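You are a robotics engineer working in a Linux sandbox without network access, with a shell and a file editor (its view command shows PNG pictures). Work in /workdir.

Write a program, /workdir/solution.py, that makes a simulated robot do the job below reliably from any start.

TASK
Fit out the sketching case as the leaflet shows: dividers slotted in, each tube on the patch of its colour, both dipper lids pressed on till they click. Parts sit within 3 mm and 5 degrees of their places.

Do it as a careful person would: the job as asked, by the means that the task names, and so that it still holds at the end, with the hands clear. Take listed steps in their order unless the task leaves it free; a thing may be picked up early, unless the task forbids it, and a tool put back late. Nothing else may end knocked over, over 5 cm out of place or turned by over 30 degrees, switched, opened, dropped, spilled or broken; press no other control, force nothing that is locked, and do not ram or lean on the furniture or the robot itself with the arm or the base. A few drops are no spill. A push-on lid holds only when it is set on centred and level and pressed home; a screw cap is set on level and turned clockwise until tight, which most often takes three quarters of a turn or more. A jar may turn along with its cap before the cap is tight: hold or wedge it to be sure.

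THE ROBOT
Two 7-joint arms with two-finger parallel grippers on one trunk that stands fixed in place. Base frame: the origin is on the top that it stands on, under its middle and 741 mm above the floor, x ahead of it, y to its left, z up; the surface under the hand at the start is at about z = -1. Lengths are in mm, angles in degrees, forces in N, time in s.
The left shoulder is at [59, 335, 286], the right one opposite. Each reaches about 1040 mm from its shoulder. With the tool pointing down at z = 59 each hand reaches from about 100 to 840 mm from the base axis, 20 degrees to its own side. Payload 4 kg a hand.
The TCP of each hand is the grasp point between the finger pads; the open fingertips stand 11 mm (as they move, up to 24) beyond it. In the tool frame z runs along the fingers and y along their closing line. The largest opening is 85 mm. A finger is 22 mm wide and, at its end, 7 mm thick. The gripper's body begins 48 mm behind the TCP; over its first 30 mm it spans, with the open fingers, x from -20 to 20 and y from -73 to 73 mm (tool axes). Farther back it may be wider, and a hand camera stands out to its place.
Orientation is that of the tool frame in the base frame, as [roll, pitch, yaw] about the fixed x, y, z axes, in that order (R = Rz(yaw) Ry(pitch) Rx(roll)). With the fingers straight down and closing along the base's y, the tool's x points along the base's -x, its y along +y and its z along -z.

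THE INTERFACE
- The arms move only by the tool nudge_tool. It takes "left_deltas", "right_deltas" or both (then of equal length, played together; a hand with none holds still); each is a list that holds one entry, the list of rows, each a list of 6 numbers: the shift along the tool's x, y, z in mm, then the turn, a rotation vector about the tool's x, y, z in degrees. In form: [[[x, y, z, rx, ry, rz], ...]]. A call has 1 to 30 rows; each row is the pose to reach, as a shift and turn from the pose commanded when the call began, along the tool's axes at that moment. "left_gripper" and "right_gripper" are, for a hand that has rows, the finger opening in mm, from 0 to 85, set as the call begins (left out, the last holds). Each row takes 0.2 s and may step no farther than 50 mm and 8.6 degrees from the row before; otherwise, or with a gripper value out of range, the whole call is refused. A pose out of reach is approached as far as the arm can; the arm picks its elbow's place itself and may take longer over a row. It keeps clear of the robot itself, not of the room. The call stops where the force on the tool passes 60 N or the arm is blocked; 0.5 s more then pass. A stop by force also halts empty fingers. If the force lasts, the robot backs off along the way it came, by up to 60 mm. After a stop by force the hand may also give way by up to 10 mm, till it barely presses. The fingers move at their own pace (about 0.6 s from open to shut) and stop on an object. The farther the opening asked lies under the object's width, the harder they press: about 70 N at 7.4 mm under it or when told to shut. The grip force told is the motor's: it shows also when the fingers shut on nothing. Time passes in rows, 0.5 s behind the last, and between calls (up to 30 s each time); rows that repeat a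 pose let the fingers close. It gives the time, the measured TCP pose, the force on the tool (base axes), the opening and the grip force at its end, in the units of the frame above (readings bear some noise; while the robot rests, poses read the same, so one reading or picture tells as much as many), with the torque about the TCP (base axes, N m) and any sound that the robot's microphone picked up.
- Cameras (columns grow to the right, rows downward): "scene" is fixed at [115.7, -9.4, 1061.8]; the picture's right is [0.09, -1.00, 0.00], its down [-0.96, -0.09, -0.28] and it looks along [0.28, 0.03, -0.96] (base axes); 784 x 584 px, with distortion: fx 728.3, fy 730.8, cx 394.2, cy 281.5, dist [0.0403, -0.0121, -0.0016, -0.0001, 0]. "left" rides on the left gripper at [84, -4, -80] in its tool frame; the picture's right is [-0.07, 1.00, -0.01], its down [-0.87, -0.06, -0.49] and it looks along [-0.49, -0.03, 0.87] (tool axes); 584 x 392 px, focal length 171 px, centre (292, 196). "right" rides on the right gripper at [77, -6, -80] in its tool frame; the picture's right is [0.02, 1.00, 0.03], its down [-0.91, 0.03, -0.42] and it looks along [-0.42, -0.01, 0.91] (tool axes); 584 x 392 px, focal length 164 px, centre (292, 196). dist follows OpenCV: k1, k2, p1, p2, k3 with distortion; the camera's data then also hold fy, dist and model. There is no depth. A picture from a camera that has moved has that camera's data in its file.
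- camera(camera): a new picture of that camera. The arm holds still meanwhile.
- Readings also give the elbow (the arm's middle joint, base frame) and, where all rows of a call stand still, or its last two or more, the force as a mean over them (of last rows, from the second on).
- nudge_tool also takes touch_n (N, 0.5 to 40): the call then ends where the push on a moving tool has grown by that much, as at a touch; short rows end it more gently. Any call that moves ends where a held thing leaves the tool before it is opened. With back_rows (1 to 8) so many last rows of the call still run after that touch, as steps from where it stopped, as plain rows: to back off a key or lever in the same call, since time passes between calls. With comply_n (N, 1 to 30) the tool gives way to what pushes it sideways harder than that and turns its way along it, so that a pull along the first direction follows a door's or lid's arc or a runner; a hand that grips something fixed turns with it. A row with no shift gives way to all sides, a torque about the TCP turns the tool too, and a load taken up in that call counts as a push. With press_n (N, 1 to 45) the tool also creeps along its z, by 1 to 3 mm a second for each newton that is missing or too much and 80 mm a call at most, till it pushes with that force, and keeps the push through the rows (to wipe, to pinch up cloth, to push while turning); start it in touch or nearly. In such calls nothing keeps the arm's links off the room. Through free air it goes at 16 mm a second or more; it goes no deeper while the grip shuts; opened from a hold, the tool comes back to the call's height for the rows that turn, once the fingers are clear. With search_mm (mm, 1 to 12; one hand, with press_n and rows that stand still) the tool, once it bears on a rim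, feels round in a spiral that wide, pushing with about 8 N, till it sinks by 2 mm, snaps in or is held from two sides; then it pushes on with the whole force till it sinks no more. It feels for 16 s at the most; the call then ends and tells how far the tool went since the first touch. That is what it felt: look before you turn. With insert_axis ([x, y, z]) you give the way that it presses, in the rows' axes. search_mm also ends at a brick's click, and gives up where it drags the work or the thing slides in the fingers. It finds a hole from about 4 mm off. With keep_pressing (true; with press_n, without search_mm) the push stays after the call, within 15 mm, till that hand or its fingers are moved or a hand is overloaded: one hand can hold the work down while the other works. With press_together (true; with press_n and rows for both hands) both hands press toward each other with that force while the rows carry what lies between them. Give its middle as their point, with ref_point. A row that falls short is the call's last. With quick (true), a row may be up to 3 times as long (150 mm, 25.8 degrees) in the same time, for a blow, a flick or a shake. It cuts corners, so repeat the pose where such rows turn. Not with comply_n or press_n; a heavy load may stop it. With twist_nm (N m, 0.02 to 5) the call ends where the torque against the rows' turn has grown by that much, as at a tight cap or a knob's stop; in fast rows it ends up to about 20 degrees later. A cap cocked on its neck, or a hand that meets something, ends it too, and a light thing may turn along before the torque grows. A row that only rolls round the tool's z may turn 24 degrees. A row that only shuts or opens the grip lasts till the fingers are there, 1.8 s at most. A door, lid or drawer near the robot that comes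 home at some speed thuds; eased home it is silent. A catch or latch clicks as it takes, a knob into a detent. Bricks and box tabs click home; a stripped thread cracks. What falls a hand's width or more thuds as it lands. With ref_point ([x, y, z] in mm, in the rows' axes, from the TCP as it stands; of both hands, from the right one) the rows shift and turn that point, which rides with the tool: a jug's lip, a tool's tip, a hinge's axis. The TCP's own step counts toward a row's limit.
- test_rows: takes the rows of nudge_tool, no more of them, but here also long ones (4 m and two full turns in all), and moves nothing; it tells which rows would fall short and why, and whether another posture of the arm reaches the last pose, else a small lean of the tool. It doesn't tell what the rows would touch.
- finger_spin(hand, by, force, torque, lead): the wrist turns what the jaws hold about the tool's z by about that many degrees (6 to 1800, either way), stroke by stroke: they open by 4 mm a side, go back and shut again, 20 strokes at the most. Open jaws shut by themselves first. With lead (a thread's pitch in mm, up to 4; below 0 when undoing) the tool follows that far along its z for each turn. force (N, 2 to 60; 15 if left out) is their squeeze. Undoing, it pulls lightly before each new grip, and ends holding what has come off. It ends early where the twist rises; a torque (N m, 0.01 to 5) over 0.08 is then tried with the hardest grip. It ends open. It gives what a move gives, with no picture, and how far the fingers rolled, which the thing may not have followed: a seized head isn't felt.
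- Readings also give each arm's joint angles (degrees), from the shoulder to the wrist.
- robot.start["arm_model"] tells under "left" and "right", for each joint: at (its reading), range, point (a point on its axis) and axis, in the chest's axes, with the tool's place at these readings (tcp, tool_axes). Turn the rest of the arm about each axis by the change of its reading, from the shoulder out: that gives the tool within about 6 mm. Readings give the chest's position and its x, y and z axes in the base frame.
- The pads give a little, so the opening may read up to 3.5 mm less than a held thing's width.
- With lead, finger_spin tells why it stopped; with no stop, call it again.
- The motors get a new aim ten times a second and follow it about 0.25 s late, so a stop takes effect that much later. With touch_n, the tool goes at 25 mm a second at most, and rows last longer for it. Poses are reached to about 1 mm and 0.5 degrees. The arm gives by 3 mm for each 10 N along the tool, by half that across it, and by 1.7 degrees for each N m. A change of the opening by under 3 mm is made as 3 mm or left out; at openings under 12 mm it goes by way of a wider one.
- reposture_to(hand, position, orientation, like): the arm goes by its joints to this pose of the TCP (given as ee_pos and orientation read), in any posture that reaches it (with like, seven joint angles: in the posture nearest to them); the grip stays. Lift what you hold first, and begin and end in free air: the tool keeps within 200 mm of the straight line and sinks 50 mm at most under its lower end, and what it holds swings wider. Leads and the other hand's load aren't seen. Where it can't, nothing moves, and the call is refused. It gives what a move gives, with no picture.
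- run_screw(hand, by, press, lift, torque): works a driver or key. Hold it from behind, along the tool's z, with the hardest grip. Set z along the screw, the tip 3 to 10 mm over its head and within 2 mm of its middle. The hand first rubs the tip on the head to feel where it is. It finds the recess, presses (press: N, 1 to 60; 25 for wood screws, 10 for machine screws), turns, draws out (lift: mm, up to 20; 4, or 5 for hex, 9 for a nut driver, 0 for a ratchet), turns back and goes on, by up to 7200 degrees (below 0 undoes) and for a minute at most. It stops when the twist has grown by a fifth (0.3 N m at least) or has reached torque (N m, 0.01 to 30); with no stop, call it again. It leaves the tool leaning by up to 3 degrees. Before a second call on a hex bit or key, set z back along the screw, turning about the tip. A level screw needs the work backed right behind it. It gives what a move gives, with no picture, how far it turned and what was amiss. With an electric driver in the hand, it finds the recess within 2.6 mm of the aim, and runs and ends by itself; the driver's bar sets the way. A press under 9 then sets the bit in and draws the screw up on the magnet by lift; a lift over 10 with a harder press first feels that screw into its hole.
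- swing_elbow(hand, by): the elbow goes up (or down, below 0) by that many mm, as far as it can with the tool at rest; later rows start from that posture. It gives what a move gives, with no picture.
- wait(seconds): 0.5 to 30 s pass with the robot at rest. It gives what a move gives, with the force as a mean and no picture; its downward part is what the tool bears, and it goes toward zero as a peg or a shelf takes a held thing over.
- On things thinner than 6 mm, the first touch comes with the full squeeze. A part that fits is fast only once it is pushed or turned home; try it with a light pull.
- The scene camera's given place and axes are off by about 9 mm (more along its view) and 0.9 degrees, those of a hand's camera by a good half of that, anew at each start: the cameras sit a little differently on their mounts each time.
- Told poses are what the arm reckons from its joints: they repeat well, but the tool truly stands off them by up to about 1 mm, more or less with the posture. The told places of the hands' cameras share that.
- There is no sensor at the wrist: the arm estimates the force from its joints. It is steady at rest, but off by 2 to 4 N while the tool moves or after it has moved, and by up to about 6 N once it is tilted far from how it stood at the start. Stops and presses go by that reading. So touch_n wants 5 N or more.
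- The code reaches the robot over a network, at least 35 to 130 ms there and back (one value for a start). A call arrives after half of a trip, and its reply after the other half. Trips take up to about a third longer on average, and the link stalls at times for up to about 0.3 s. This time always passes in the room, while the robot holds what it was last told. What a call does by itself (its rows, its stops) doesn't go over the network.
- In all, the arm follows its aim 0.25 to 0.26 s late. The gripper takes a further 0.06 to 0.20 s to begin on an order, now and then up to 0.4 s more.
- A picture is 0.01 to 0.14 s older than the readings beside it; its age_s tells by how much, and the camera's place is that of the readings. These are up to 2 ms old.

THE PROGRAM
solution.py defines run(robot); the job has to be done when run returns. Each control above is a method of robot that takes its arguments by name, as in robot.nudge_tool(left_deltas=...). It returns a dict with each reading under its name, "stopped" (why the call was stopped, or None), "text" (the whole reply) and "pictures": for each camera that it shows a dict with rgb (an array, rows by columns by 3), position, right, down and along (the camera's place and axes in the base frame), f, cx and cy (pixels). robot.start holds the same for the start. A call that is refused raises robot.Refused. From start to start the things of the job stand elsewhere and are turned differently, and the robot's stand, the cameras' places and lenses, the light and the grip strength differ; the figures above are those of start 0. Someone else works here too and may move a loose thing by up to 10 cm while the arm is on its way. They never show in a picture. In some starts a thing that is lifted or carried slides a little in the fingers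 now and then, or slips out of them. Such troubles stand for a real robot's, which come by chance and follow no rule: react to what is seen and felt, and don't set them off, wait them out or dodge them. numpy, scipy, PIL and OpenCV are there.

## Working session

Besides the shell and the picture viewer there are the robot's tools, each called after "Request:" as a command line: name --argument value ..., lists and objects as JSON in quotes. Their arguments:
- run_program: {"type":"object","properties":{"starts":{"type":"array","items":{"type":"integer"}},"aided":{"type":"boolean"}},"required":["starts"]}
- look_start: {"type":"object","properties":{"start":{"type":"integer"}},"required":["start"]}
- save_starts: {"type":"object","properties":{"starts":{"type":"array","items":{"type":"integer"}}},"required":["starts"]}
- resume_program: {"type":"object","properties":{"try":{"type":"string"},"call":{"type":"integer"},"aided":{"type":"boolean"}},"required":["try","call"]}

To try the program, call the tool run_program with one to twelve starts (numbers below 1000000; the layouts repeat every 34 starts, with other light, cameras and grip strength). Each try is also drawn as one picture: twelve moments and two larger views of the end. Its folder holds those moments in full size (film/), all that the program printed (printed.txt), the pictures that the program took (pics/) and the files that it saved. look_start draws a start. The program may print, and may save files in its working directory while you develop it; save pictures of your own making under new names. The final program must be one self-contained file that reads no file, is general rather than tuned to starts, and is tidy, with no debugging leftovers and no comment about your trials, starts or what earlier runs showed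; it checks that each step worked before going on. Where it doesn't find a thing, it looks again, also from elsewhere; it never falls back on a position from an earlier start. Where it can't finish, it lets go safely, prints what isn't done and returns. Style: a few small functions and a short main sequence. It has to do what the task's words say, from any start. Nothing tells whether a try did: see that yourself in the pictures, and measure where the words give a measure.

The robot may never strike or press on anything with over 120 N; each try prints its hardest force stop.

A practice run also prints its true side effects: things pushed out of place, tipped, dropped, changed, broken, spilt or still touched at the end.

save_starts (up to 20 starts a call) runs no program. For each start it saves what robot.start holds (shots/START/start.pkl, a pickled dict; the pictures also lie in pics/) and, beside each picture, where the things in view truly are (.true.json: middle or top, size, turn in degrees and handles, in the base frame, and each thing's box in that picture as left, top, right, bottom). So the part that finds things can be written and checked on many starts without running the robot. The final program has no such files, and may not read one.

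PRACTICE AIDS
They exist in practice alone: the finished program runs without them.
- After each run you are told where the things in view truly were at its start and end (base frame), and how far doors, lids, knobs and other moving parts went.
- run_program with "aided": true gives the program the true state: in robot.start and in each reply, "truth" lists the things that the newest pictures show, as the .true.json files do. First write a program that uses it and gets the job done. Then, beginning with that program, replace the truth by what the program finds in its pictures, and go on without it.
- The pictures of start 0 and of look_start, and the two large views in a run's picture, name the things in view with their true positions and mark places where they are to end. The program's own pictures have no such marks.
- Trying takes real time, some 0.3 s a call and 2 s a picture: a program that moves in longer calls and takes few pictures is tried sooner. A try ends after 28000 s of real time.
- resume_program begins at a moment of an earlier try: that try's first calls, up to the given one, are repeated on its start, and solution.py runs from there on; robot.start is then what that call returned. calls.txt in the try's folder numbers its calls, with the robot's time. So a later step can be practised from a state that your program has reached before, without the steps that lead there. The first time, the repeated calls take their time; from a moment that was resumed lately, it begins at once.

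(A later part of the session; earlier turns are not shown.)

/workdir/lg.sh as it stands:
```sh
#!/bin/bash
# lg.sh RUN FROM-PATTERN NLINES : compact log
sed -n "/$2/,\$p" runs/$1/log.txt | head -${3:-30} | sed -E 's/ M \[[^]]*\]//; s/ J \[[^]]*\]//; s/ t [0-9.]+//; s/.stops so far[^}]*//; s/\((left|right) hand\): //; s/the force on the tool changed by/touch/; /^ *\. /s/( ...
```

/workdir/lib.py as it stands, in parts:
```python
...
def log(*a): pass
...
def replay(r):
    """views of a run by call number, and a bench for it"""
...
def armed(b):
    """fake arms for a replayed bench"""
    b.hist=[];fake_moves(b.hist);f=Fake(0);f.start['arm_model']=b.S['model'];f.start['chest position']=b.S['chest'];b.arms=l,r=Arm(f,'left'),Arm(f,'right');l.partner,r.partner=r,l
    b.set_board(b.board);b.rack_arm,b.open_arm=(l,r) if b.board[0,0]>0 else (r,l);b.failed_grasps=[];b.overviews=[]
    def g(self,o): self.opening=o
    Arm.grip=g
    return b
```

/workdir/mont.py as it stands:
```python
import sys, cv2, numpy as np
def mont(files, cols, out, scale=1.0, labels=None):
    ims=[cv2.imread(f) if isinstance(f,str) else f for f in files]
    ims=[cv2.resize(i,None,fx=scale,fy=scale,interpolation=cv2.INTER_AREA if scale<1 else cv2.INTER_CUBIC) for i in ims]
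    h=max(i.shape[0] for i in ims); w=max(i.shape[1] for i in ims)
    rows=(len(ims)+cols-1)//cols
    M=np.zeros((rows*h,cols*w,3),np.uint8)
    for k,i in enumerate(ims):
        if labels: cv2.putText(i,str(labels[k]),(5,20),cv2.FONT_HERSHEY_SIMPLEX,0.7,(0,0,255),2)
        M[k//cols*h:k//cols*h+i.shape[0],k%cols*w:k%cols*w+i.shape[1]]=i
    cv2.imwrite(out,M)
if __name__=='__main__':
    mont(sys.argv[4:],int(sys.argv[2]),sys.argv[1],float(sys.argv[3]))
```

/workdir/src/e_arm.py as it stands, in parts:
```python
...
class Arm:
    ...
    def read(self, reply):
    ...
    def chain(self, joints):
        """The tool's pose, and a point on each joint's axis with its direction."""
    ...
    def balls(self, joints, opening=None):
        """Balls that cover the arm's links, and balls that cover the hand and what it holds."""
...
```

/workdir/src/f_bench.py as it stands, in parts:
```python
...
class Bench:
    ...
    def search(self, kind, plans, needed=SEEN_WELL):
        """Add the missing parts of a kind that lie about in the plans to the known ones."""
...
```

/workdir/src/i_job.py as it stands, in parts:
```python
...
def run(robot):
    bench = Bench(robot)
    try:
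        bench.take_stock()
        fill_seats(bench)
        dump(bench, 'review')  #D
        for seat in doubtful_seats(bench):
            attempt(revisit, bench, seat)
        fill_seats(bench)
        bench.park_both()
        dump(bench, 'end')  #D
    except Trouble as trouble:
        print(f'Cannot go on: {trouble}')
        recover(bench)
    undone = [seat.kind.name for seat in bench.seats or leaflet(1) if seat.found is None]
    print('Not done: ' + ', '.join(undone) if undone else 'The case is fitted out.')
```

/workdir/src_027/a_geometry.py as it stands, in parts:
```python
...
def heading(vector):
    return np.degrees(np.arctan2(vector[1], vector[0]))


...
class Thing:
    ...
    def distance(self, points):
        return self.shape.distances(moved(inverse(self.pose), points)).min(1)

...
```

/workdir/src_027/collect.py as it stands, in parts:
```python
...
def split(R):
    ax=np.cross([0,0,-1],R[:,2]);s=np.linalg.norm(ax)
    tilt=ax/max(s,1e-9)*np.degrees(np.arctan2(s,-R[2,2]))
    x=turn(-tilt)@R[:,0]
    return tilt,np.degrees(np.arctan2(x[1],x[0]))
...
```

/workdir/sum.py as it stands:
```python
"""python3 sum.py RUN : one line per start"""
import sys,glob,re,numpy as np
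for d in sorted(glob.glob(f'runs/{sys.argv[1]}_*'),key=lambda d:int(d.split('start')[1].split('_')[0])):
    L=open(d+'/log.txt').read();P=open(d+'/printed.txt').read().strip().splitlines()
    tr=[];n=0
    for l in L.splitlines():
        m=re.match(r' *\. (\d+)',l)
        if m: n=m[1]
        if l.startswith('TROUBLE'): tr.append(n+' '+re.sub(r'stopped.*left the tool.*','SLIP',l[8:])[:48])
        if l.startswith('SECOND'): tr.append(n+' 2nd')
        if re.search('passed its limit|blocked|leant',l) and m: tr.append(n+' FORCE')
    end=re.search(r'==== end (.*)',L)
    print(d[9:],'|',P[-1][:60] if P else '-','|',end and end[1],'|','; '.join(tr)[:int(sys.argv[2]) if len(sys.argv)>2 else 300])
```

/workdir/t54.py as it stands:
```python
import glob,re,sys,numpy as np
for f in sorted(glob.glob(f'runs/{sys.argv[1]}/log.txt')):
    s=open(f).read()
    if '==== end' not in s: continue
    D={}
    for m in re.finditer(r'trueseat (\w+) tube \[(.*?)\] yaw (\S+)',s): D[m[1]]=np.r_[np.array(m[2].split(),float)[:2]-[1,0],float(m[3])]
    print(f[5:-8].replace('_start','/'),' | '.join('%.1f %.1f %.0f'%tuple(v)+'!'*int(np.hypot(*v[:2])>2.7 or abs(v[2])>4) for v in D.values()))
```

```bash
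cd /workdir; python3 sum.py 029 420 | sed 's/The case is fitted out/OK/'; python3 t57.py '029_*' | head -8; python3 t54.py '029_*'; grep -h "^refused" runs/029*/log.txt | cut -c1-260 | head -4
```

```text
start70 | OK. | call 895 cpu 328.54 MB 326 | 135 short divider SLIP; 162 short divider SLIP; 275 2nd; 606 2nd; 694 tape SLIP; 783 brush SLIP
start71 | OK. | call 774 cpu 240.64 MB 337 | 663 2nd
start73 | OK. | call 794 cpu 235.66 MB 328 | 329 blue tube it is not in the fingers; 403 2nd
start77 | OK. | call 873 cpu 288.09 MB 328 | 239 2nd; 250 2nd; 261 2nd; 412 red tube SLIP; 639 lid it is not in the fingers; 846 2nd
start78 | OK. | call 738 cpu 224.48 MB 322 | 217 2nd; 260 2nd
start82 | OK. | call 771 cpu 213.52 MB 325 | 414 yellow tube it is not in the fingers
start83 | OK. | call 880 cpu 301.15 MB 325 | 267 white tube it needs a better grip; 526 lid SLIP; 764 FORCE; 764 brush stopped (left hand): the arm was blocked (
start88 | OK. | call 934 cpu 303.33 MB 327 | 221 2nd; 360 blue tube SLIP; 533 dipper SLIP; 739 soap SLIP
start89 | Not done: yellow tube, dipper, dipper, lid, lid, soap, tape, | None | 115 2nd; 116 long divider SLIP; 154 2nd; 221 short divider SLIP; 336 2nd; 408 green tube it needs a better grip; 440 green tube SLIP; 525 blue tube SLIP; 614 yellow tube SLIP; 692 yellow tube it is nowhere to be seen; 770 yellow tube it is nowhere to be seen
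start91 | OK. | call 757 cpu 217.67 MB 328 | 418 dipper it is no longer there
start99 | OK. | call 807 cpu 280.66 MB 326 | 253 2nd; 381 yellow tube SLIP; 433 yellow tube it needs a better grip
start100 | OK. | call 808 cpu 267.56 MB 326 | 222 2nd; 341 blue tube SLIP; 398 red tube it needs a better grip
30 59
first shot x y roll yaw | true
[[-2.86 -2.98 -6.25 -3.81 -1.8  -4.32 -4.02]
 [-0.9  -0.91 -4.68 -1.52  0.02 -1.74 -1.46]
 [-0.21 -0.03 -1.39 -0.01  1.13  0.2  -0.13]
 [ 0.61  1.69  3.83  1.49  2.14  2.25  1.64]
 [ 2.23  4.76  7.    4.96  2.98  4.98  4.63]]
corr [ 0.   -0.48  1.   -0.43  0.2  -0.59  0.04]
029/100 0.6 0.7 1 | -0.6 -0.1 1 | 0.1 0.1 0 | 0.9 0.3 -1 | -0.4 1.6 -1
029/70 -0.2 -0.1 -1 | -0.8 -0.1 -1 | -0.4 -0.0 -1 | -0.0 0.1 -0 | 0.3 1.2 -1
029/71 -1.9 -1.0 1 | -0.8 0.8 -1 | 0.1 0.6 1 | 2.0 0.3 2 | 0.2 2.4 2
029/73 -0.0 -0.2 -2 | 0.9 -1.4 2 | 0.1 -0.6 -4! | -0.0 -0.6 2 | 0.0 0.3 1
029/77 -0.9 0.0 -1 | 0.4 -1.7 1 | 0.7 -1.3 0 | -0.9 0.1 1 | -0.5 0.4 -1
029/78 1.4 -0.7 2 | 0.0 -2.0 -1 | 0.9 -0.5 -1 | 0.6 -0.9 -0 | -0.4 1.8 -1
029/82 0.4 1.0 -0 | 0.8 -0.4 -0 | -0.1 1.0 -0 | -0.5 -2.5 -1 | 0.3 1.1 -1
029/83 -1.7 -0.8 -1 | -0.4 -0.4 -0 | -0.1 1.1 -1 | 0.2 0.6 -2 | -0.5 2.1 -1
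029/88 -0.8 -2.0 -2 | 0.4 -1.0 2 | 0.7 -1.0 -0 | -0.1 -0.2 -1 | 1.2 -2.2 2
029/91 0.9 -0.3 0 | 1.2 -0.0 0 | 0.5 0.3 0 | -0.3 -0.4 1 | -1.0 0.9 0
029/99 -1.9 0.4 -0 | 0.8 -0.1 -1 | -0.4 -0.9 1 | -0.7 0.3 -0 | -0.9 -1.4 -2
refused [ 57. 50. 1. 63. 11. 60. 124.] [ 57. -184. 116.] [137. 133.] it found no way there; nothing moved
```

```bash
cd /workdir && f(){ echo "--$1"; ./lg.sh 029_start$1 " \. $2 " $3 165 | grep -v "picture\|^truehold\|^===\|^TROUBLE"; }; f 89 604 22; grep -A140 " \. 615 " runs/029_start89/log.txt | grep "^examined\|^changes" | cut -c1-140 | head -4;  f 73 322 14; f 82 407 14; f 99 373 14; f 100 334 12; f 77 404 14
```

```text
--89
 . 604 r [ 49.9 -466.0 84.7] az 20.6 [-0.1 0.2] F [ 0.7 -1.3 0.9] w 30.0 0.1  
 . 606 r [ 3.8 -344.1 85.0] az 20.6 [-0.1 0.1] F [ 1.7 -1.9 -0.4] w 30.0 0.1  
 . 608 r [ 108.1 -389.8 74.2] az 20.3 [9.6 1.9] F [ 0. -2.2 0.2] w 30.0 0.0  
seen yellow tube [ 64.5 -391.3 -8.8] yaw 19.0 tilt [-3.2 -9.9] support 0.68 moved [ 0.1 0.1 0.06 -1.12 -0.03 -0.23] [0.68 0.71] last 0.61 3
 . 610 r [ 106.8 -386.0 54.0] az 20.3 [8.5 1.7] F [-0.4 -1.1 0.8] w 30.0 0.0  
 . 611 r [ 105.7 -379.7 18.2] az 20.2 [8.5 1.7] F [ 0.2 -2. 0.6] w 30.0 0.0  
 . 612 r [ 105.9 -379.7 18.1] az 19.9 [8.5 1.7] F [-0.2 -2.1 0.9] w 14.9 36.6  
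gripped yellow tube 0.82 36.6
 . 613 r [ 105.8 -379.8 33.6] az 19.9 [8.5 1.7] F [-0.8 -1.1 -0.6] w 14.9 37.1  
 . 614 r [ 106.0 -379.9 98.0] az 19.9 [8.5 1.6] F [ 0.4 -2.6 -0.1] w 8.4 0.1 stopped in row 5 the held thing left the tool; the commanded pose is now the measured on
hold [-0. 0. 0. -0. 0. -0.] 0.0 slid [-6.23 -2.02 7.5 -0. 8.99 2.35] 0.0 w -5.68 0.1
 . 616 r [ -0.4 -500.1 339.5] az 0.0 [ 0. -0.2] F [ 2.1 -1.9 -0.2] w 8.4 0.0  {'heard': 'thud, thud'}
changes [114.]
changes [114.]
examined [ 68.5 -411. 33. ] [621, 623, 625, 629] yellow tube [ 67.5 -414.2 29.5] yaw 20.7 tilt [-76.7 117. ] support 0.00 true [ -7. -133. -
examined [ 97. -381. -6.] [633, 635, 637] yellow tube [ 93.7 -377.6 0.2] yaw -135.7 tilt [-162.3 3.3] support 0.00 true [ -34. -169. -752.] 
examined [ 64. -393. -6.] [641, 643, 645] yellow tube [ 65.5 -409. -14.7] yaw -172.9 tilt [-110.7 18.3] support 0.00 true [ -5. -139. -737.]
--73
seen blue tube [ -75.1 -345.6 2.9] yaw 81.9 tilt [8.5 2.2] support 0.66 moved [-1.66 -0.07 -0.21 -3.92 0.33 0.03] [0.66 0.69] last 0.8 3
 . 323 r [ -72.4 -300.1 62.4] az -97.9 [ 0.4 -2.6] F [ 0.9 -0.5 -2.3] w 31.7 0.0  
 . 324 r [ -70.1 -299.1 26.1] az -97.9 [ 0.4 -2.6] F [ 0.9 0.2 -2.4] w 31.7 0.1  
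 . 325 r [ -70.2 -299.2 26.3] az -97.5 [ 0.1 -2.5] F [ 1. 0.6 -2.2] w 9.5 0.1  
 . 326 r [ -70.1 -299.2 26.3] az -97.5 [ 0.1 -2.5] F [ 1. 0.6 -2.1] w 7.2 0.0  
gripped blue tube -8.04 0.0
 . 327 r [ -69.5 -299.2 41.8] az -97.5 [ 0.1 -2.5] F [-0.4 -0.5 -3.5] w 7.2 0.0  
 . 328 r [ -70.0 -299.3 98.5] az -97.5 [ 0.2 -2.5] F [-0.6 0.6 -2. ] w 7.2 0.0  
hold [ 0.26 -0. -0.03 0. -0.04 0.01] 0.03 slid [ 7.19 -0.71 -7.56 0.12 -8.45 0.87] 0.0 w -8.04 0.0
--82
seen yellow tube [ 78.9 -310.6 2.6] yaw 83.4 tilt [9.4 4.6] support 0.78 moved [-0.01 0.25 0.54 -1.83 -0.69 -0.01] [0.78 0.8 ] last 0.79 3
 . 408 r [ 82.9 -269.3 62.1] az -96.0 [ 1.0 -0.4] F [-0.1 -0.4 1.5] w 30.0 0.2  
 . 409 r [ 83.4 -267.6 28.4] az -96.0 [ 1.6 -0.7] F [-2.5 -2. 4.9] w 30.0 0.5  
 . 410 r [ 86.5 -268.4 29.7] az -96.2 [ 1.7 -1.4 ] F [ 1.9 -2.7 6.9] w 8.7 1.9  
 . 411 r [ 85.8 -268.0 29.9] az -96.1 [ 1.5 -1.2] F [ 1.3 -1.9 6. ] w 6.1 1.2  
gripped yellow tube -8.17 1.2
 . 412 r [ 83.1 -267.3 41.7] az -95.9 [ 1.5 -0.8] F [-0.3 0. 0.4] w 6.1 0.1  
 . 413 r [ 85.8 -268.2 99.4] az -96.0 [ 1.5 -1.1] F [-0.5 -1.8 0.3] w 6.1 0.1  
hold [-0.2 0. -0. -0. 0.02 -0. ] 0.02 slid [ -0.54 -1.19 -6.61 0.17 -16.22 1.08] 0.1 w -8.17 0.1
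--99
 . 374 r [ 128.2 -268.5 90.7] az -90.9 [-0.1 0.3] F [0. 0.3 0.1] w 30.5 0.1  
 . 376 r [ 63.8 -263.8 81.6] az -90.9 [ 0.9 -0.1] F [-0.1 0.1 0. ] w 30.5 0.1  
seen yellow tube [ 62.4 -307.9 3.1] yaw 88.5 tilt [8.8 7. ] support 0.79 moved [-0.23 0.32 0.59 1.07 -0.25 0.25] [0.79 0.8 ] last 0.79 3
 . 378 r [ 62.8 -265.2 62.2] az -90.5 [1.1 1.2] F [ 0.5 0.7 -1. ] w 30.5 0.0  
 . 379 r [ 63.2 -264.6 26.9] az -90.5 [1.1 1.2] F [ 0.9 -0.1 -1.1] w 30.5 0.1  
 . 380 r [ 63.3 -264.5 27.2] az -90.5 [1.1 1.2] F [ 1.1 -0.1 -1.1] w 14.8 39.5  
gripped yellow tube 0.24 39.5
 . 381 r [ 63.8 -264.4 42.3] az -90.5 [1.1 1.1] F [ 0.6 -0.5 -0.1] w 8.5 0.1 stopped in row 4 the held thing left the tool; the commanded pose is now the measured on
 . 382 r [ 63.8 -264.6 85.2] az -90.5 [1.1 1.1] F [-0.6 -1.9 -0.3] w 8.5 0.0  
--100
 . 335 l [ -0.2 60.4 170.0] az -37.5 [-0.0 0.1] F [ 1. 0.1 -0.9] w 30.8 0.0  
 . 336 l [-232.4 -208.1 75.0] az 91.1 [ -0.8 -10.4] F [ 2.6 0.4 -0.4] w 30.8 0.1  
seen blue tube [-219.1 -162.4 -8.4] yaw -89.4 tilt [-8.5 -7.3] support 0.68 moved [-0.57 -0.48 0.46 2.66 0.09 0.25] [0.68 0.7 ] last 0.69 3
 . 338 l [-230.8 -207.1 49.2] az 91.6 [ -0.9 -13.3] F [ 1.9 0.6 -0.2] w 30.8 0.1  
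 . 339 l [-223.1 -207.4 14.7] az 91.6 [ -0.9 -13.2] F [0.5 0.9 0.7] w 30.8 0.1  
 . 340 l [-223.3 -208.3 14.5] az 91.6 [ -0.8 -12.7] F [0.9 1.3 0.7] w 15.6 36.6  
gripped blue tube 0.52 36.6
 . 341 l [-223.0 -207.8 29.5] az 91.6 [ -0.8 -12.7] F [ 1.8 0.6 -1.1] w 9.6 0.1 stopped in row 4 the held thing left the tool; the commanded pose is now the measured
 . 342 l [-222.8 -207.7 85.6] az 91.7 [ -0.8 -12.7] F [ 0.4 -0.2 0.1] w 9.6 0.1  
--77
 . 404 r [ 119.2 -292.2 92.4] az -98.3 [0.0 0.3 ] F [ 0.8 -0.3 -1. ] w 30.4 0.0  
 . 406 r [ 53.2 -278.9 83.5] az -98.4 [ 0.7 -1.2] F [ 0.7 -0.7 -1.7] w 30.4 0.0  
seen red tube [ 48.1 -322.5 3.7] yaw 81.3 tilt [9.3 2.3] support 0.69 moved [-0.91 0.39 -0.31 -1.12 -0.29 0.46] [0.69 0.74] last 0.76 3
 . 408 r [ 51.6 -279.6 62.7] az -98.3 [ 1.2 -2.5] F [ 0.9 -1.6 -0.5] w 30.4 0.1  
 . 409 r [ 53.6 -280.0 28.2] az -98.3 [ 1.2 -2.5] F [ 1. -0.2 -0.4] w 30.4 0.1  
 . 410 r [ 53.7 -280.0 28.3] az -98.3 [ 1.2 -2.5] F [ 0.4 -0.3 0. ] w 14.8 51.3  
gripped red tube 0.28 51.3
 . 411 r [ 53.5 -279.3 43.0] az -98.3 [ 1.2 -2.5] F [-0.7 -0.7 -2.9] w 14.8 51.5  
 . 412 r [ 53.5 -280.5 97.3] az -97.9 [ 1.0 -2.6] F [-0.3 -0.9 -0.4] w 7.9 0.1 stopped in row 4 the held thing left the tool; the commanded pose is now the measured 
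hold [-0.88 -0.02 -0.02 -0. 0.08 -0.01] 0.02 slid [ 2.55 -0.52 -5.29 0. 5.86 0.2 ] 0.17 w -6.62 0.1
```

```bash
cd /workdir && f(){ echo "--$1"; ./lg.sh 029_start$1 " \. $2 " $3 175 | grep -v "picture\|^truehold\|^===\|^TROUBLE"; }; f 83 757 26; grep -A1 "^SEAT brush\|^down brush\|^SECOND" runs/029_start77/log.txt | grep -v "^ \|^--" | tail -14 | cut -c1-120
```

```text
--83
seen brush [-124.9 307.5 8.6] yaw 89.9 tilt [ -1.1 -20. ] support 0.55 moved [-0.04 -0.32 0.18 0. 0.12 -0.01] [0.35 0.55] last 0.52 3
 . 758 l [-101.6 307.9 58.1] az -90.0 [-0.9 25. ] F [ 0.6 -0.3 1.3] w 25.6 0.1  
 . 759 l [-117.0 307.5 26.7] az -90.0 [-0.9 25. ] F [ 0.7 -0.9 2.1] w 25.6 0.0  
 . 760 l [-116.7 308.2 27.1] az -89.9 [-1.0 25. ] F [ 1.1 -2. 1.6] w 10.0 23.7  
gripped brush 0.63 23.7
 . 761 l [-116.4 308.3 41.2] az -89.9 [-1.0 24.9 ] F [ 2.3 -0.7 -1.1] w 10.0 23.2  
 . 762 l [-116.2 308.3 110.2] az -89.9 [-1.0 24.9 ] F [ 0.8 -0.3 -1.9] w 10.0 23.4  
hold [-0.55 -0.04 -0.02 -0. -0.04 0.08] 0.54 slid [-0.68 -0.08 -2.63 -0. -2.08 0.11] 0.58 w 0.63 23.4
 . 764 l [-77.0 251.9 97.8] az -49.0 [-15.1 16.7] F [1.4 0.3 2. ] w 10.0 23.5 stopped the arm was blocked (upper arm on something outside); the commanded pose is now the measu
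hold [-0.41 0.21 0.1 0. -0.13 -0.02] 0.48 slid [-0.72 0.08 -1.17 0. -3.64 -0.09] 0.5 w 0.63 23.5
 . 766 l [ 0.5 -239.2 110.5] az -179.8 [0.2 0.3] F [0.7 0.4 0.5] w 10.0 22.9  
 . 767 l [ 2.5 -238.6 21.1] az 179.7 [-0. -0.1] F [-0.6 0. 2. ] w 10.0 23.4  
 . 768 l [ 2.4 -238.6 21.1] az 179.7 [-0. -0.1] F [-0.7 -0.1 2.1] w 25.6 0.0  
 . 769 l [ 2.8 -238.6 85.1] az 179.7 [-0. -0.1] F [ 1.2 0.7 -0.5] w 25.6 0.1  
 . 770 l [ -0.3 314.8 339.6] az 0.0 [-0.1 -0.2] F [1. 0. 0.8] w 25.6 0.1  
changes [181.]
 . 773 r [ -0.3 -499.5 339.7] az -0.1 [-0. -0.2] F [-1.5 -0.9 -1.9] w 85.2 0.0  
SECOND [257, 259] [ 1.56 0.17 -1.75 -0.06 0.07 -0.19] 0.67
truehold short divider [-0.4 -0.26 -1.37] tilt 1 0.32
down brush [ 0.31 -0.47 0.55 -0.02 0.4 0.02] short 0.42
SEAT brush [-0.92 -0.77 0.26 -0.02 1.17 0.18] support 0.39 [0.39 0.39]
trueseat brush [-2.39 -1.06 0.42] yaw -0.91 tilt 1
SECOND [843, 845] [-0.72 -0.41 -0.5 0.03 -0.17 0.37] 0.55
truehold brush [ 0.6 -0.06 -0.87] tilt 15 0.14
down brush [ 0.37 -0.34 13.08 -0.18 -0.14 -0.18] short 0.34
SEAT brush [ 1.07 0.2 -0.1 -0. 0.53 0.57] support 0.38 [0.38 0.38]
trueseat brush [0.1 0.6 1.62] yaw -0.86 tilt 62
SEAT brush [-1.38 -0.8 0.48 0.02 1.03 -0.09] support 0.53 [0.52 0.53]
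trueseat brush [-2.43 -1.25 -1. ] yaw -0.6 tilt 1
SEAT brush [ 0.63 0.15 -0.05 -0. 0.42 0.37] support 0.49 [0.5 0.49]
trueseat brush [-0.34 0.34 -0.03] yaw -0.6 tilt 62
```

```bash
cd /workdir && grep " \. 76[246] " runs/029_start83/log.txt | sed -E 's/.* J (\[[^]]*\]).*/\1/'; cat > t58.py <<'E'
import glob,re,sys,numpy as np
np.set_printoptions(suppress=True,precision=2,linewidth=200)
R={}
for f in sorted(glob.glob(f'runs/{sys.argv[1]}/log.txt')):
    s=open(f).read()
    for m in re.finditer(r'SEAT ([a-z ]+) \[(.*?)\] support (\S+).*\ntrueseat [a-z ]+ \[(.*?)\] yaw (\S+)',s):
        e=np.array(m[2].split(),float)[:3];t=np.array(m[4].split(),float)
        if abs(t).max()<5 and t[2]>-2.5: R.setdefault(m[1] if 'tube' not in m[1] else 'tube',[]).append(np.r_[t,e-t])
for k,v in R.items():
    v=np.array(v);print(k,len(v),'true',v[:,:3].mean(0),v[:,:3].std(0),'est-true',v[:,3:].mean(0),v[:,3:].std(0))
E
python3 t58.py '02[789]_*'; cat > t59.py <<'E'
from lib import *
b=armed(replay('029_start83'));l,r=b.arms;print(b.scale,b.board[:3,3],heading(b.board[:,0]))
import re
J=[np.array(re.search(r' J \[(.*?)\]',x)[1].split(),float) for x in open('runs/029_start83/log.txt') if re.match(r' *\. 76[24] ',x)]
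for j in J:
    links,hand=l.balls(j);print((l.room.distance(links[:,:3])-links[:,3]).round(),l.chain(j)[1][[1,3]].round())
E
python3 t59.py
```

```text
[ -1 23 -4 128 -1 54 88]
[ -7 24 -6 129 -18 46 64]
[ 60 55 -2 54 2 72 117]
long divider 61 true [ 0.05 -0.07  0.4 ] [0.7  0.46 0.64] est-true [-0.19  0.14 -0.02] [0.58 0.4  0.87]
short divider 121 true [-0.03  0.02  0.07] [0.68 0.55 0.69] est-true [ 0.18 -0.13  0.21] [0.53 0.46 0.91]
tube 824 true [ 0.66 -0.01  3.5 ] [1.   1.35 0.58] est-true [-1.1  -0.08 -3.07] [0.66 0.74 0.67]
dipper 60 true [0.06 0.31 0.14] [0.77 0.97 0.68] est-true [ 0.13 -0.12  0.75] [0.65 0.5  0.69]
sponge 59 true [-0.06  0.01  0.06] [0.97 1.22 0.67] est-true [-0.11 -0.18  0.46] [0.48 0.62 0.74]
brush 121 true [-0.85  0.1   0.13] [0.93 0.73 0.65] est-true [ 1.12 -0.16  1.17] [0.95 0.58 2.76]
tape 1 true [-0.57  0.12 -0.19] [0. 0. 0.] est-true [ 0.44 -0.38  1.33] [0. 0. 0.]
1.0373181797789373 [362.32   7.6    8.23] 0.38613330280276204
[35. 36. 37. 38. 36. 28. 45. 53. 59. 65. 66.] [[ 60. 336. 286.]
 [224. 338. 673.]]
[30. 29. 27. 25. 21. 10. 25. 33. 38. 42. 42.] [[ 59. 335. 286.]
 [229. 356. 671.]]
```

```bash
cd /workdir && wc -l src/*.py && cat src/a_geometry.py src/c_parts.py
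```

```text
   155 src/a_geometry.py
   190 src/b_vision.py
    46 src/b_zdebug.py
   190 src/c_parts.py
   120 src/collect.py
   199 src/d_search.py
   232 src/e_arm.py
    68 src/explib.py
   222 src/f_bench.py
   195 src/g_planning.py
   289 src/h_handling.py
   211 src/i_job.py
     7 src/z_debug.py
  2124 total
"""Fit out the sketching case.

Every part is found by fitting its shape to the edges in the hand cameras' pictures. It is
looked at again before it is gripped, in the fingers, and once it has been set down.
Lengths are in mm, angles in degrees; a pose is a 4 x 4 matrix.
"""
import collections
import contextlib
import functools
import itertools

import cv2
import numpy as np
from scipy.spatial import ConvexHull
from scipy.spatial.transform import Rotation

UP = np.array([0., 0., 1.])


class Trouble(Exception):
    """A step did not work out; the message tells what was seen or felt."""


# ---------------------------------------------------------------- geometry

def shift(x=0., y=0., z=0.):
    pose = np.eye(4)
    pose[:3, 3] = x, y, z
    return pose


def turn(x=0., y=0., z=0.):
    pose = np.eye(4)
    pose[:3, :3] = cv2.Rodrigues(np.radians([x, y, z], dtype=float))[0]
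    return pose


def about(point, angles):
    return shift(*point) @ turn(*angles) @ shift(*-point)


def rotvec(pose):
    return Rotation.from_matrix(pose[:3, :3]).as_rotvec(degrees=True)


def inverse(pose):
    return np.linalg.inv(pose)


def moved(pose, points):
    return np.asarray(points, float) @ pose[:3, :3].T + pose[:3, 3]


def norm(vectors):
    return np.linalg.norm(vectors, axis=-1)


def unit(vectors):
    return vectors / np.maximum(norm(vectors), 1e-9)[..., None]


def heading(vector):
    return np.degrees(np.arctan2(vector[1], vector[0]))


def wrap(angle):
    return (angle + 180) % 360 - 180


def ramp(value, zero, one):
    return np.clip((value - zero) / (one - zero), 0, 1)


def swing(a, b):
    """The least turn that takes direction a to direction b, as a rotation vector."""
    axis = np.cross(a, b)
    return unit(axis) * np.degrees(np.arctan2(norm(axis), np.dot(a, b)))


def cheapest(options):
    return sorted(options, key=lambda option: option[0])


def box(xs, ys, zs):
    return np.array(list(itertools.product(xs, ys, zs)), float)


def lathe(*rings, sides=24):
    """Corners of a body round the z axis, from rings of (z, radius) or (z, radius in x, radius in y)."""
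    angles = np.linspace(0, 2 * np.pi, sides, endpoint=False)
    return np.array([[ring[1] * np.cos(a), ring[-1] * np.sin(a), ring[0]] for ring in rings for a in angles])


class Shape:
    """A union of convex solids, each given as (colour, corners), with sample points on their edges."""

    def __init__(self, solids, scale=1.):
        self.colours = [colour for colour, _ in solids]
        self.hulls = [ConvexHull(scale * np.array(corners)) for _, corners in solids]
        faces = [np.unique(hull.equations.round(6), axis=0) for hull in self.hulls]
        self.faces = np.vstack(faces)
        self.first_faces = np.cumsum([0] + [len(f) for f in faces[:-1]])
        self.corners = np.vstack([hull.points for hull in self.hulls])
        samples = [(k, *sample) for k, hull in enumerate(self.hulls) for sample in self.edge_samples(hull)]
        owner, points, along, sides, spacing = map(np.array, zip(*samples))
        keep = ((self.distances(points) < .02).sum(1) == 1) & np.array([bool(c) for c in self.colours])[owner]
        self.owner, self.points, self.along, self.sides, self.spacing = (
            a[keep] for a in (owner, points, along, sides, spacing))
        self.sharp = (self.sides[:, 0] * self.sides[:, 1]).sum(1) < .6

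    @staticmethod
    def edge_samples(hull):
        for face, k in zip(*np.nonzero(hull.neighbors > np.arange(len(hull.simplices))[:, None])):
            sides = hull.equations[[face, hull.neighbors[face, k]], :3]
            if sides[0] @ sides[1] < .99999:
                a, b = hull.points[np.delete(hull.simplices[face], k)]
                count = int(np.ceil(norm(b - a) ** .65))
                for part in (np.arange(count) + .5) / count:
                    yield a + (b - a) * part, unit(b - a), sides, norm(b - a) / count

    def distances(self, points):
        """About how far each point lies outside each solid."""
        return np.maximum.reduceat(points @ self.faces[:, :3].T + self.faces[:, 3], self.first_faces, 1)

    def free_share(self, starts, ends, margin):
        """The share of each straight way that is covered before it meets a solid, grown by the margin."""
        a, b = (points @ self.faces[:, :3].T + (self.faces[:, 3] - margin) for points in (starts, ends))
        crossing = a / np.where(a == b, 1e-9, a - b)
        enter = np.maximum.reduceat(np.where(a > 0, np.where(b > 0, 2, crossing), 0), self.first_faces, 1)
        leave = np.minimum.reduceat(np.where((a <= 0) & (b > 0), crossing, 1), self.first_faces, 1)
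        return np.where(enter < leave, enter, 1).min(1)


class Thing:
    """A shape at a pose, with how well pictures bore out its outline, alone and together with its colour."""

    def __init__(self, shape, pose):
        self.shape, self.pose, self.outlined, self.support = shape, pose, 0., 0.
        self.fallen, self.set_aside, self.last_seen = False, False, 0

    @property
    def position(self):
        return self.pose[:3, 3]

    def distance(self, points):
        return self.shape.distances(moved(inverse(self.pose), points)).min(1)

    def free_share(self, starts, ends, margin):
        back = inverse(self.pose)
        return self.shape.free_share(moved(back, starts), moved(back, ends), margin)

    def hides(self, eye, points, margin=-.05):
        return self.free_share(eye, points, margin) < 1


# ---------------------------------------------------------------- the kit, at a scale of 1
# The case's frame lies in the middle of its floor, x away from the handle, y toward the yellow patch.

PAINTS = ('yellow', 'red', 'blue', 'green', 'white')
COLUMNS = 52.56 * np.array([2, 1, 0, -1, -2])
SHORT_SLOTS = 52.56 * np.array([-1.5, -.5, .5, 1.5])
LONG_SLOTS, SHORT_NOTCHES, BRUSH_RESTS = (.93, -52.73), (-24.45, -78.08), (-71.43, -93.5)
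TUBE_ROW, CELL_ROW, WALL_TOP, BOARD, TABLE = 55.64, -25.9, 28.57, -5.5, -17.3
STAND_SLOTS = np.r_[box([-74.6, 133.4], [172.3, 208.8], [0]), box([-25.6, 84.4], [249.3, 288.6, 328, 367.6], [0])]


def spans(half_length, gaps, half_gap):
    ends = sorted([-half_length, *(gap + side * half_gap for gap in gaps for side in (-1, 1)), half_length])
    return list(zip(ends[::2], ends[1::2]))


def lying(*rings):
    return lathe(*rings, sides=16)[:, [2, 0, 1]]


def divider(colour, half_length, notches, side, chamfer):
    """A plate with notches in its upper (side 1) or lower (side -1) edge."""
    solids = [(colour, box([-half_length, half_length], [-1.9, 1.9], [-11.2 * side, -.55 * side]))]
    for a, b in spans(half_length, notches, 2.68):
        cut_a, cut_b = (chamfer * (side < 0 or abs(end) < half_length) for end in (a, b))
        outline = [(a, -.55), (b, -.55), (b, 9.2), (b - cut_b, 11.2), (a + cut_a, 11.2), (a, 9.2)]
        solids.append((colour, [(x, y, side * z) for x, z in outline for y in (-1.9, 1.9)]))
    return solids


def empty_case():
    height = [.25, WALL_TOP]
    walls = [box(xs, [-134.28, 134.28], height) for xs in ([-118.69, -108.48], [113.2, 118.69])]
    walls += [box([108.48, 113.2], ys, height) for ys in spans(134.28, SHORT_SLOTS, 2.62)]
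    for side in (-1, 1):
        walls.append(box([-118.69, 118.69], [side * 134.28, side * 139.89], height))
        walls += [box(xs, [side * 129.57, side * 134.28], height) for xs in spans(108.48, LONG_SLOTS, 2.62)]
    rests = [np.r_[box([x], [y - 3.9, y + 3.9], [.2, 13.6]), box([x + side * 10.1], [y - 3.9, y + 3.9], [.2, 23.1])]
             for x in BRUSH_RESTS for y in (-49.9, 49.9) for side in (-1, 1)]
    floor, handle = box([-108, 108], [-129, 129], [TABLE, -.7]), box([-143, -119.5], [-46, 46], [7, 16])
    return ([('walnut', wall) for wall in walls] + PATCHES + [('beech', rest) for rest in rests]
            + [(None, floor), (None, handle)])


def stands():
    """The cheeks between which the dividers and the brushes are laid out."""
    cheeks = [box([-10, 10], [side * 2.8, side * 9.5], [BOARD, 12]) + slot for slot in STAND_SLOTS for side in (-1, 1)]
    cheeks += [box([side * 7, side * 12], [-4, 4], [BOARD, 12]) + [x, y, 0]
               for x in (-170, -120.5) for y in (263, 345) for side in (-1, 1)]
    return [('beech', cheek) for cheek in cheeks]


def tube(paint):
    rings = (-46, 16.8, 1), (-39.3, 16.8, 1), (3.6, 13.3, 9.25), (16.7, 12.7, 11.2), (28.7, 12.1)
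    body = [(colour, lying(a, (b[0] - .1, *b[1:]))) for colour, a, b in zip(('white', paint) * 2, rings, rings[1:])]
    if paint == 'white':
        body = [(paint, lying(*rings[:2])), (paint, lying(*rings[1:]))]
    return body[::-1] + [('steel', lying((28.7, 11.6), (33.1, 7.15))), ('black', lying((33.2, 7.35), (45.7, 7.35)))]


PATCHES = [(paint, box(TUBE_ROW + np.array([-46.33, 46.33]), [y - 18.98, y + 18.98], [-.04, 0]))
           for paint, y in zip(PAINTS, COLUMNS)]
GROUND = [(None, box([-195.5, 168.5], [-385, 385], [TABLE, BOARD])), ('birch', box([-900, 900], [-450, 450], [-60, TABLE]))]
SOLIDS = {
    'long divider': divider('birch', 133, SHORT_SLOTS, 1, .85),
    'short divider': divider('beech', 86.43, SHORT_NOTCHES, -1, 1.75),
    'brush': [('maroon', lying((-81.5, 3.4), (-72, 4.55), (15, 4.5), (33.6, 4.1))),
              ('brass', lying((33.7, 4.2), (60.6, 3.25))), ('beech', lying((60.6, 3.25), (70, 3.25), (81.2, .3)))],
    **{paint + ' tube': tube(paint) for paint in PAINTS},
    'soap': [('pink', lathe((-12.25, 18.6), (-9.75, 21.08), (9.75, 21.08), (12.25, 18.6)))],
    'tape': [('teal', lathe((-11.15, 20.95), (11.15, 20.95))), ('walnut', lathe((11.2, 12.7), (11.24, 12.7)))],
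    'sponge': [('orange', lathe((-13.3, 18.15), (-10.3, 21.15), (10.3, 21.15), (13.3, 18.15)))],
    'lid': [('black', lathe((-5.9, 21.2), (5.88, 20.95))), ('steel', lathe((5.86, 21), (5.9, 21)))],
    'dipper': [('steel', lathe((-15.6, 20), (8.9, 20.2), (10.4, 17.6))), ('steel', lathe((10.4, 17.6), (15.6, 17.6))),
               ('steel', lathe((15.65, 16.1), (15.69, 16.1)))]}
GRIPS = {  # squeeze below the width, height of the fingertips, places along the part (best first), rolls
    'long divider': (9, -7, (0, -52, 52), (0, 5, 10, 15)), 'short divider': (9, -7, (6, 25, -4), (0, 4, 8, 11, 14, 16, 18, 21)),
    'brush': (4, -4.5, (0, 15, -15, 30), (0,)), 'tube': (5, -7, (44.4,), (6,)),
    'dipper': (3.5, 3.4, (0,), (0,)), 'lid': (3.5, -3.4, (0,), (0,)), 'soap': (3.5, 4.7, (0,), (0,)),
    'tape': (3.5, 6, (0,), (0,)), 'sponge': (4.5, 2, (0,), (0,))}
PRESSES = {  # where the fingertips bear on a part, if not shut on its middle: along it, height, lean, opening
    'long divider': (0, 11.2, 0, 0), 'short divider': (6, 11.2, 0, 0), 'brush': (0, 3.7, 0, 5), 'tube': (16, 9.5, -5, 13),
    'tape': (0, 11.2, 0, 16), 'dipper': (0, 15.7, 0, 22)}


class Hold(Thing):
    """A part between the pads, with its pose in the tool's frame."""

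    def __init__(self, kind, pose, width):
        super().__init__(kind, pose)
        self.width = width


class Grasp:
    """A way to take a part: the tool's pose on it, and the hold that this gives.

    The fingers may come at a plate askew; it then turns flat to the pads.
    """

    def __init__(self, kind, tips, cost, askew=0):
        points = moved(inverse(tips), kind.points)
        between = points[(abs(points[:, 0]) < 11) & (points[:, 2] < 0)]
        width, self.shallow = np.ptp(between[:, 1]), between[:, 2].min() > -4.5
        tool = tips @ shift(z=-fingertip(width))
        self.tool, self.hold = about(tips[:3, 3], [askew, 0, 0]) @ tool, Hold(kind, inverse(tool), width)
        self.cost, self.spare = cost + 6 * self.shallow, abs(askew) / 3


def usual_grasps(kind, scale, slope, height, places, rolls):
    """Ways to take a part from above as it rests."""
    sides = ((180, 0), (0, 6 * (kind.family == 'tube')))[:2 - kind.round]
    pitches = (0,) if kind.family == 'tube' else range(-45, 46, 15)
    for (rank, along), (azimuth, blind), pitch, roll in itertools.product(
            enumerate(places), sides, pitches, {*rolls, *np.negative(rolls)}):
        askew = roll * (kind.family == 'divider')
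        tips = shift(along * scale, 0, height * scale) @ inverse(slope) @ turn(x=roll - askew) @ pointing_down(azimuth, pitch)
        yield Grasp(kind, tips, 2 * rank + abs(pitch) / 3 + abs(roll) / 3 + blind, askew)


def odd_grasps(kind, scale):
    """Ways to take a part that lies awkwardly, from (place along it, roll, pitch, depth beyond its middle)."""
    leans = range(-30, 31, 15)
    if kind.round:
        ways = [(0, 0, pitch, 3.4) for pitch in range(60, 301, 15)]
        ways += [(0, roll, 0, -9) for roll in (90, 270, 180)[:2 + (kind.name == 'dipper')]]
    elif kind.family == 'divider':
        places = np.arange(38, kind.half[0] / scale - 8, 18)
        ways = itertools.product([*places, *-places], range(0, 360, 90), leans, (1.6, 6))
    elif kind.family == 'tube':
        ways = [*itertools.product((-10, 16), range(0, 180, 15), leans, (4,)),
                *itertools.product((45.2,), range(0, 180, 15), (-30, -18, -7, 4, 14), (3.5,))]
    else:
        ways = itertools.product((-55, -35, 0, 45), (0,), leans, (3,))
    for (along, roll, pitch, depth), azimuth in itertools.product(ways, (180, 0)[:2 - kind.round]):
        tips = shift(along * scale) @ turn(x=roll) @ pointing_down(azimuth, pitch) @ shift(z=depth * scale)
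        yield Grasp(kind, tips, 16 + abs(along) / 10 + abs(pitch) / 6 * (not kind.round) - depth / 2)


class Kind(Shape):
    """One sort of part at the kit's scale: how it rests, which turns leave it the same, how it can be held."""

    def __init__(self, name, scale):
        super().__init__(SOLIDS[name], scale)
        self.name, self.family, self.half = name, name.split()[-1], self.corners.max(0)
        self.round = self.family not in ('divider', 'tube', 'brush')
        slope = turn(y=-7.5 if self.family == 'tube' else 0)
        self.rest, self.heel = self.resting(slope), 6 * (self.family == 'tube')  # a tube heels over to either side
        spins = range(0, 360, 15 if self.round else 180 if name == 'long divider' else 360)
        rolls = range(0, 360, 15 if name == 'brush' else 360 if self.family in ('divider', 'dipper', 'lid') else 180)
        self.symmetries = [turn(z=spin) @ turn(x=roll) for spin in spins for roll in rolls]
        self.notches = scale * {'long divider': box(SHORT_SLOTS, [0], [6]),
                                'short divider': box(SHORT_NOTCHES, [0], [-4])}.get(name, np.zeros((0, 3)))
        self.fixable = np.array([1, 1, 1, name != 'brush', 1, not self.round]) + 1e-3
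        self.squeeze, *grips = GRIPS.get(name) or GRIPS[self.family]
        self.usual_grasps = list(usual_grasps(self, scale, slope, *grips))
        self.grasps = self.usual_grasps + list(odd_grasps(self, scale))
        along, height, lean, self.straddle = PRESSES.get(name) or PRESSES.get(self.family, (0, self.half[2] / scale, 0, 0))
        self.pressing = shift(along * scale, 0, height * scale) @ pointing_down(0, lean) @ shift(z=-fingertip(self.straddle))

    def resting(self, attitude):
        return shift(z=-moved(attitude, self.corners)[:, 2].min()) @ attitude


class Seat:
    """Where a part belongs in the case's frame, and where it was found once it had been put there."""

    def __init__(self, kind, pose, base=None):
        self.kind, self.pose, self.base = kind, pose, base
        self.found, self.needs_click, self.attempts = None, base is not None, 0

    def on_base(self):
        """The seat, centred on the part that it lies on, if there is one."""
        return Seat(self.kind, shift(*(self.base.found - self.pose)[:2, 3]) @ self.pose) if self.base else self


def leaflet(scale):
    """The seats in the order of the leaflet's steps."""
    kinds = {name: Kind(name, scale) for name in SOLIDS}

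    def seat(name, x, y, z=0., yaw=0., base=None):
        return Seat(kinds[name], shift(x * scale, y * scale, z * scale) @ turn(z=yaw) @ kinds[name].rest, base)
    dippers = [seat('dipper', CELL_ROW, y) for y in COLUMNS[:2]]
    return ([seat('long divider', x, 0, yaw=90) for x in LONG_SLOTS]
            + [seat('short divider', 25.6, y, .3) for y in SHORT_SLOTS]
            + [seat(paint + ' tube', TUBE_ROW - .6, y) for paint, y in zip(PAINTS, COLUMNS)][::-1]
            + dippers + [seat('lid', CELL_ROW, y, 24.6, base=dipper) for y, dipper in zip(COLUMNS, dippers)]
            + [seat(name, CELL_ROW, y) for name, y in zip(('soap', 'tape', 'sponge'), COLUMNS[::-1])]
            + [seat('brush', x, 0, 14.7, -90) for x in BRUSH_RESTS])
```

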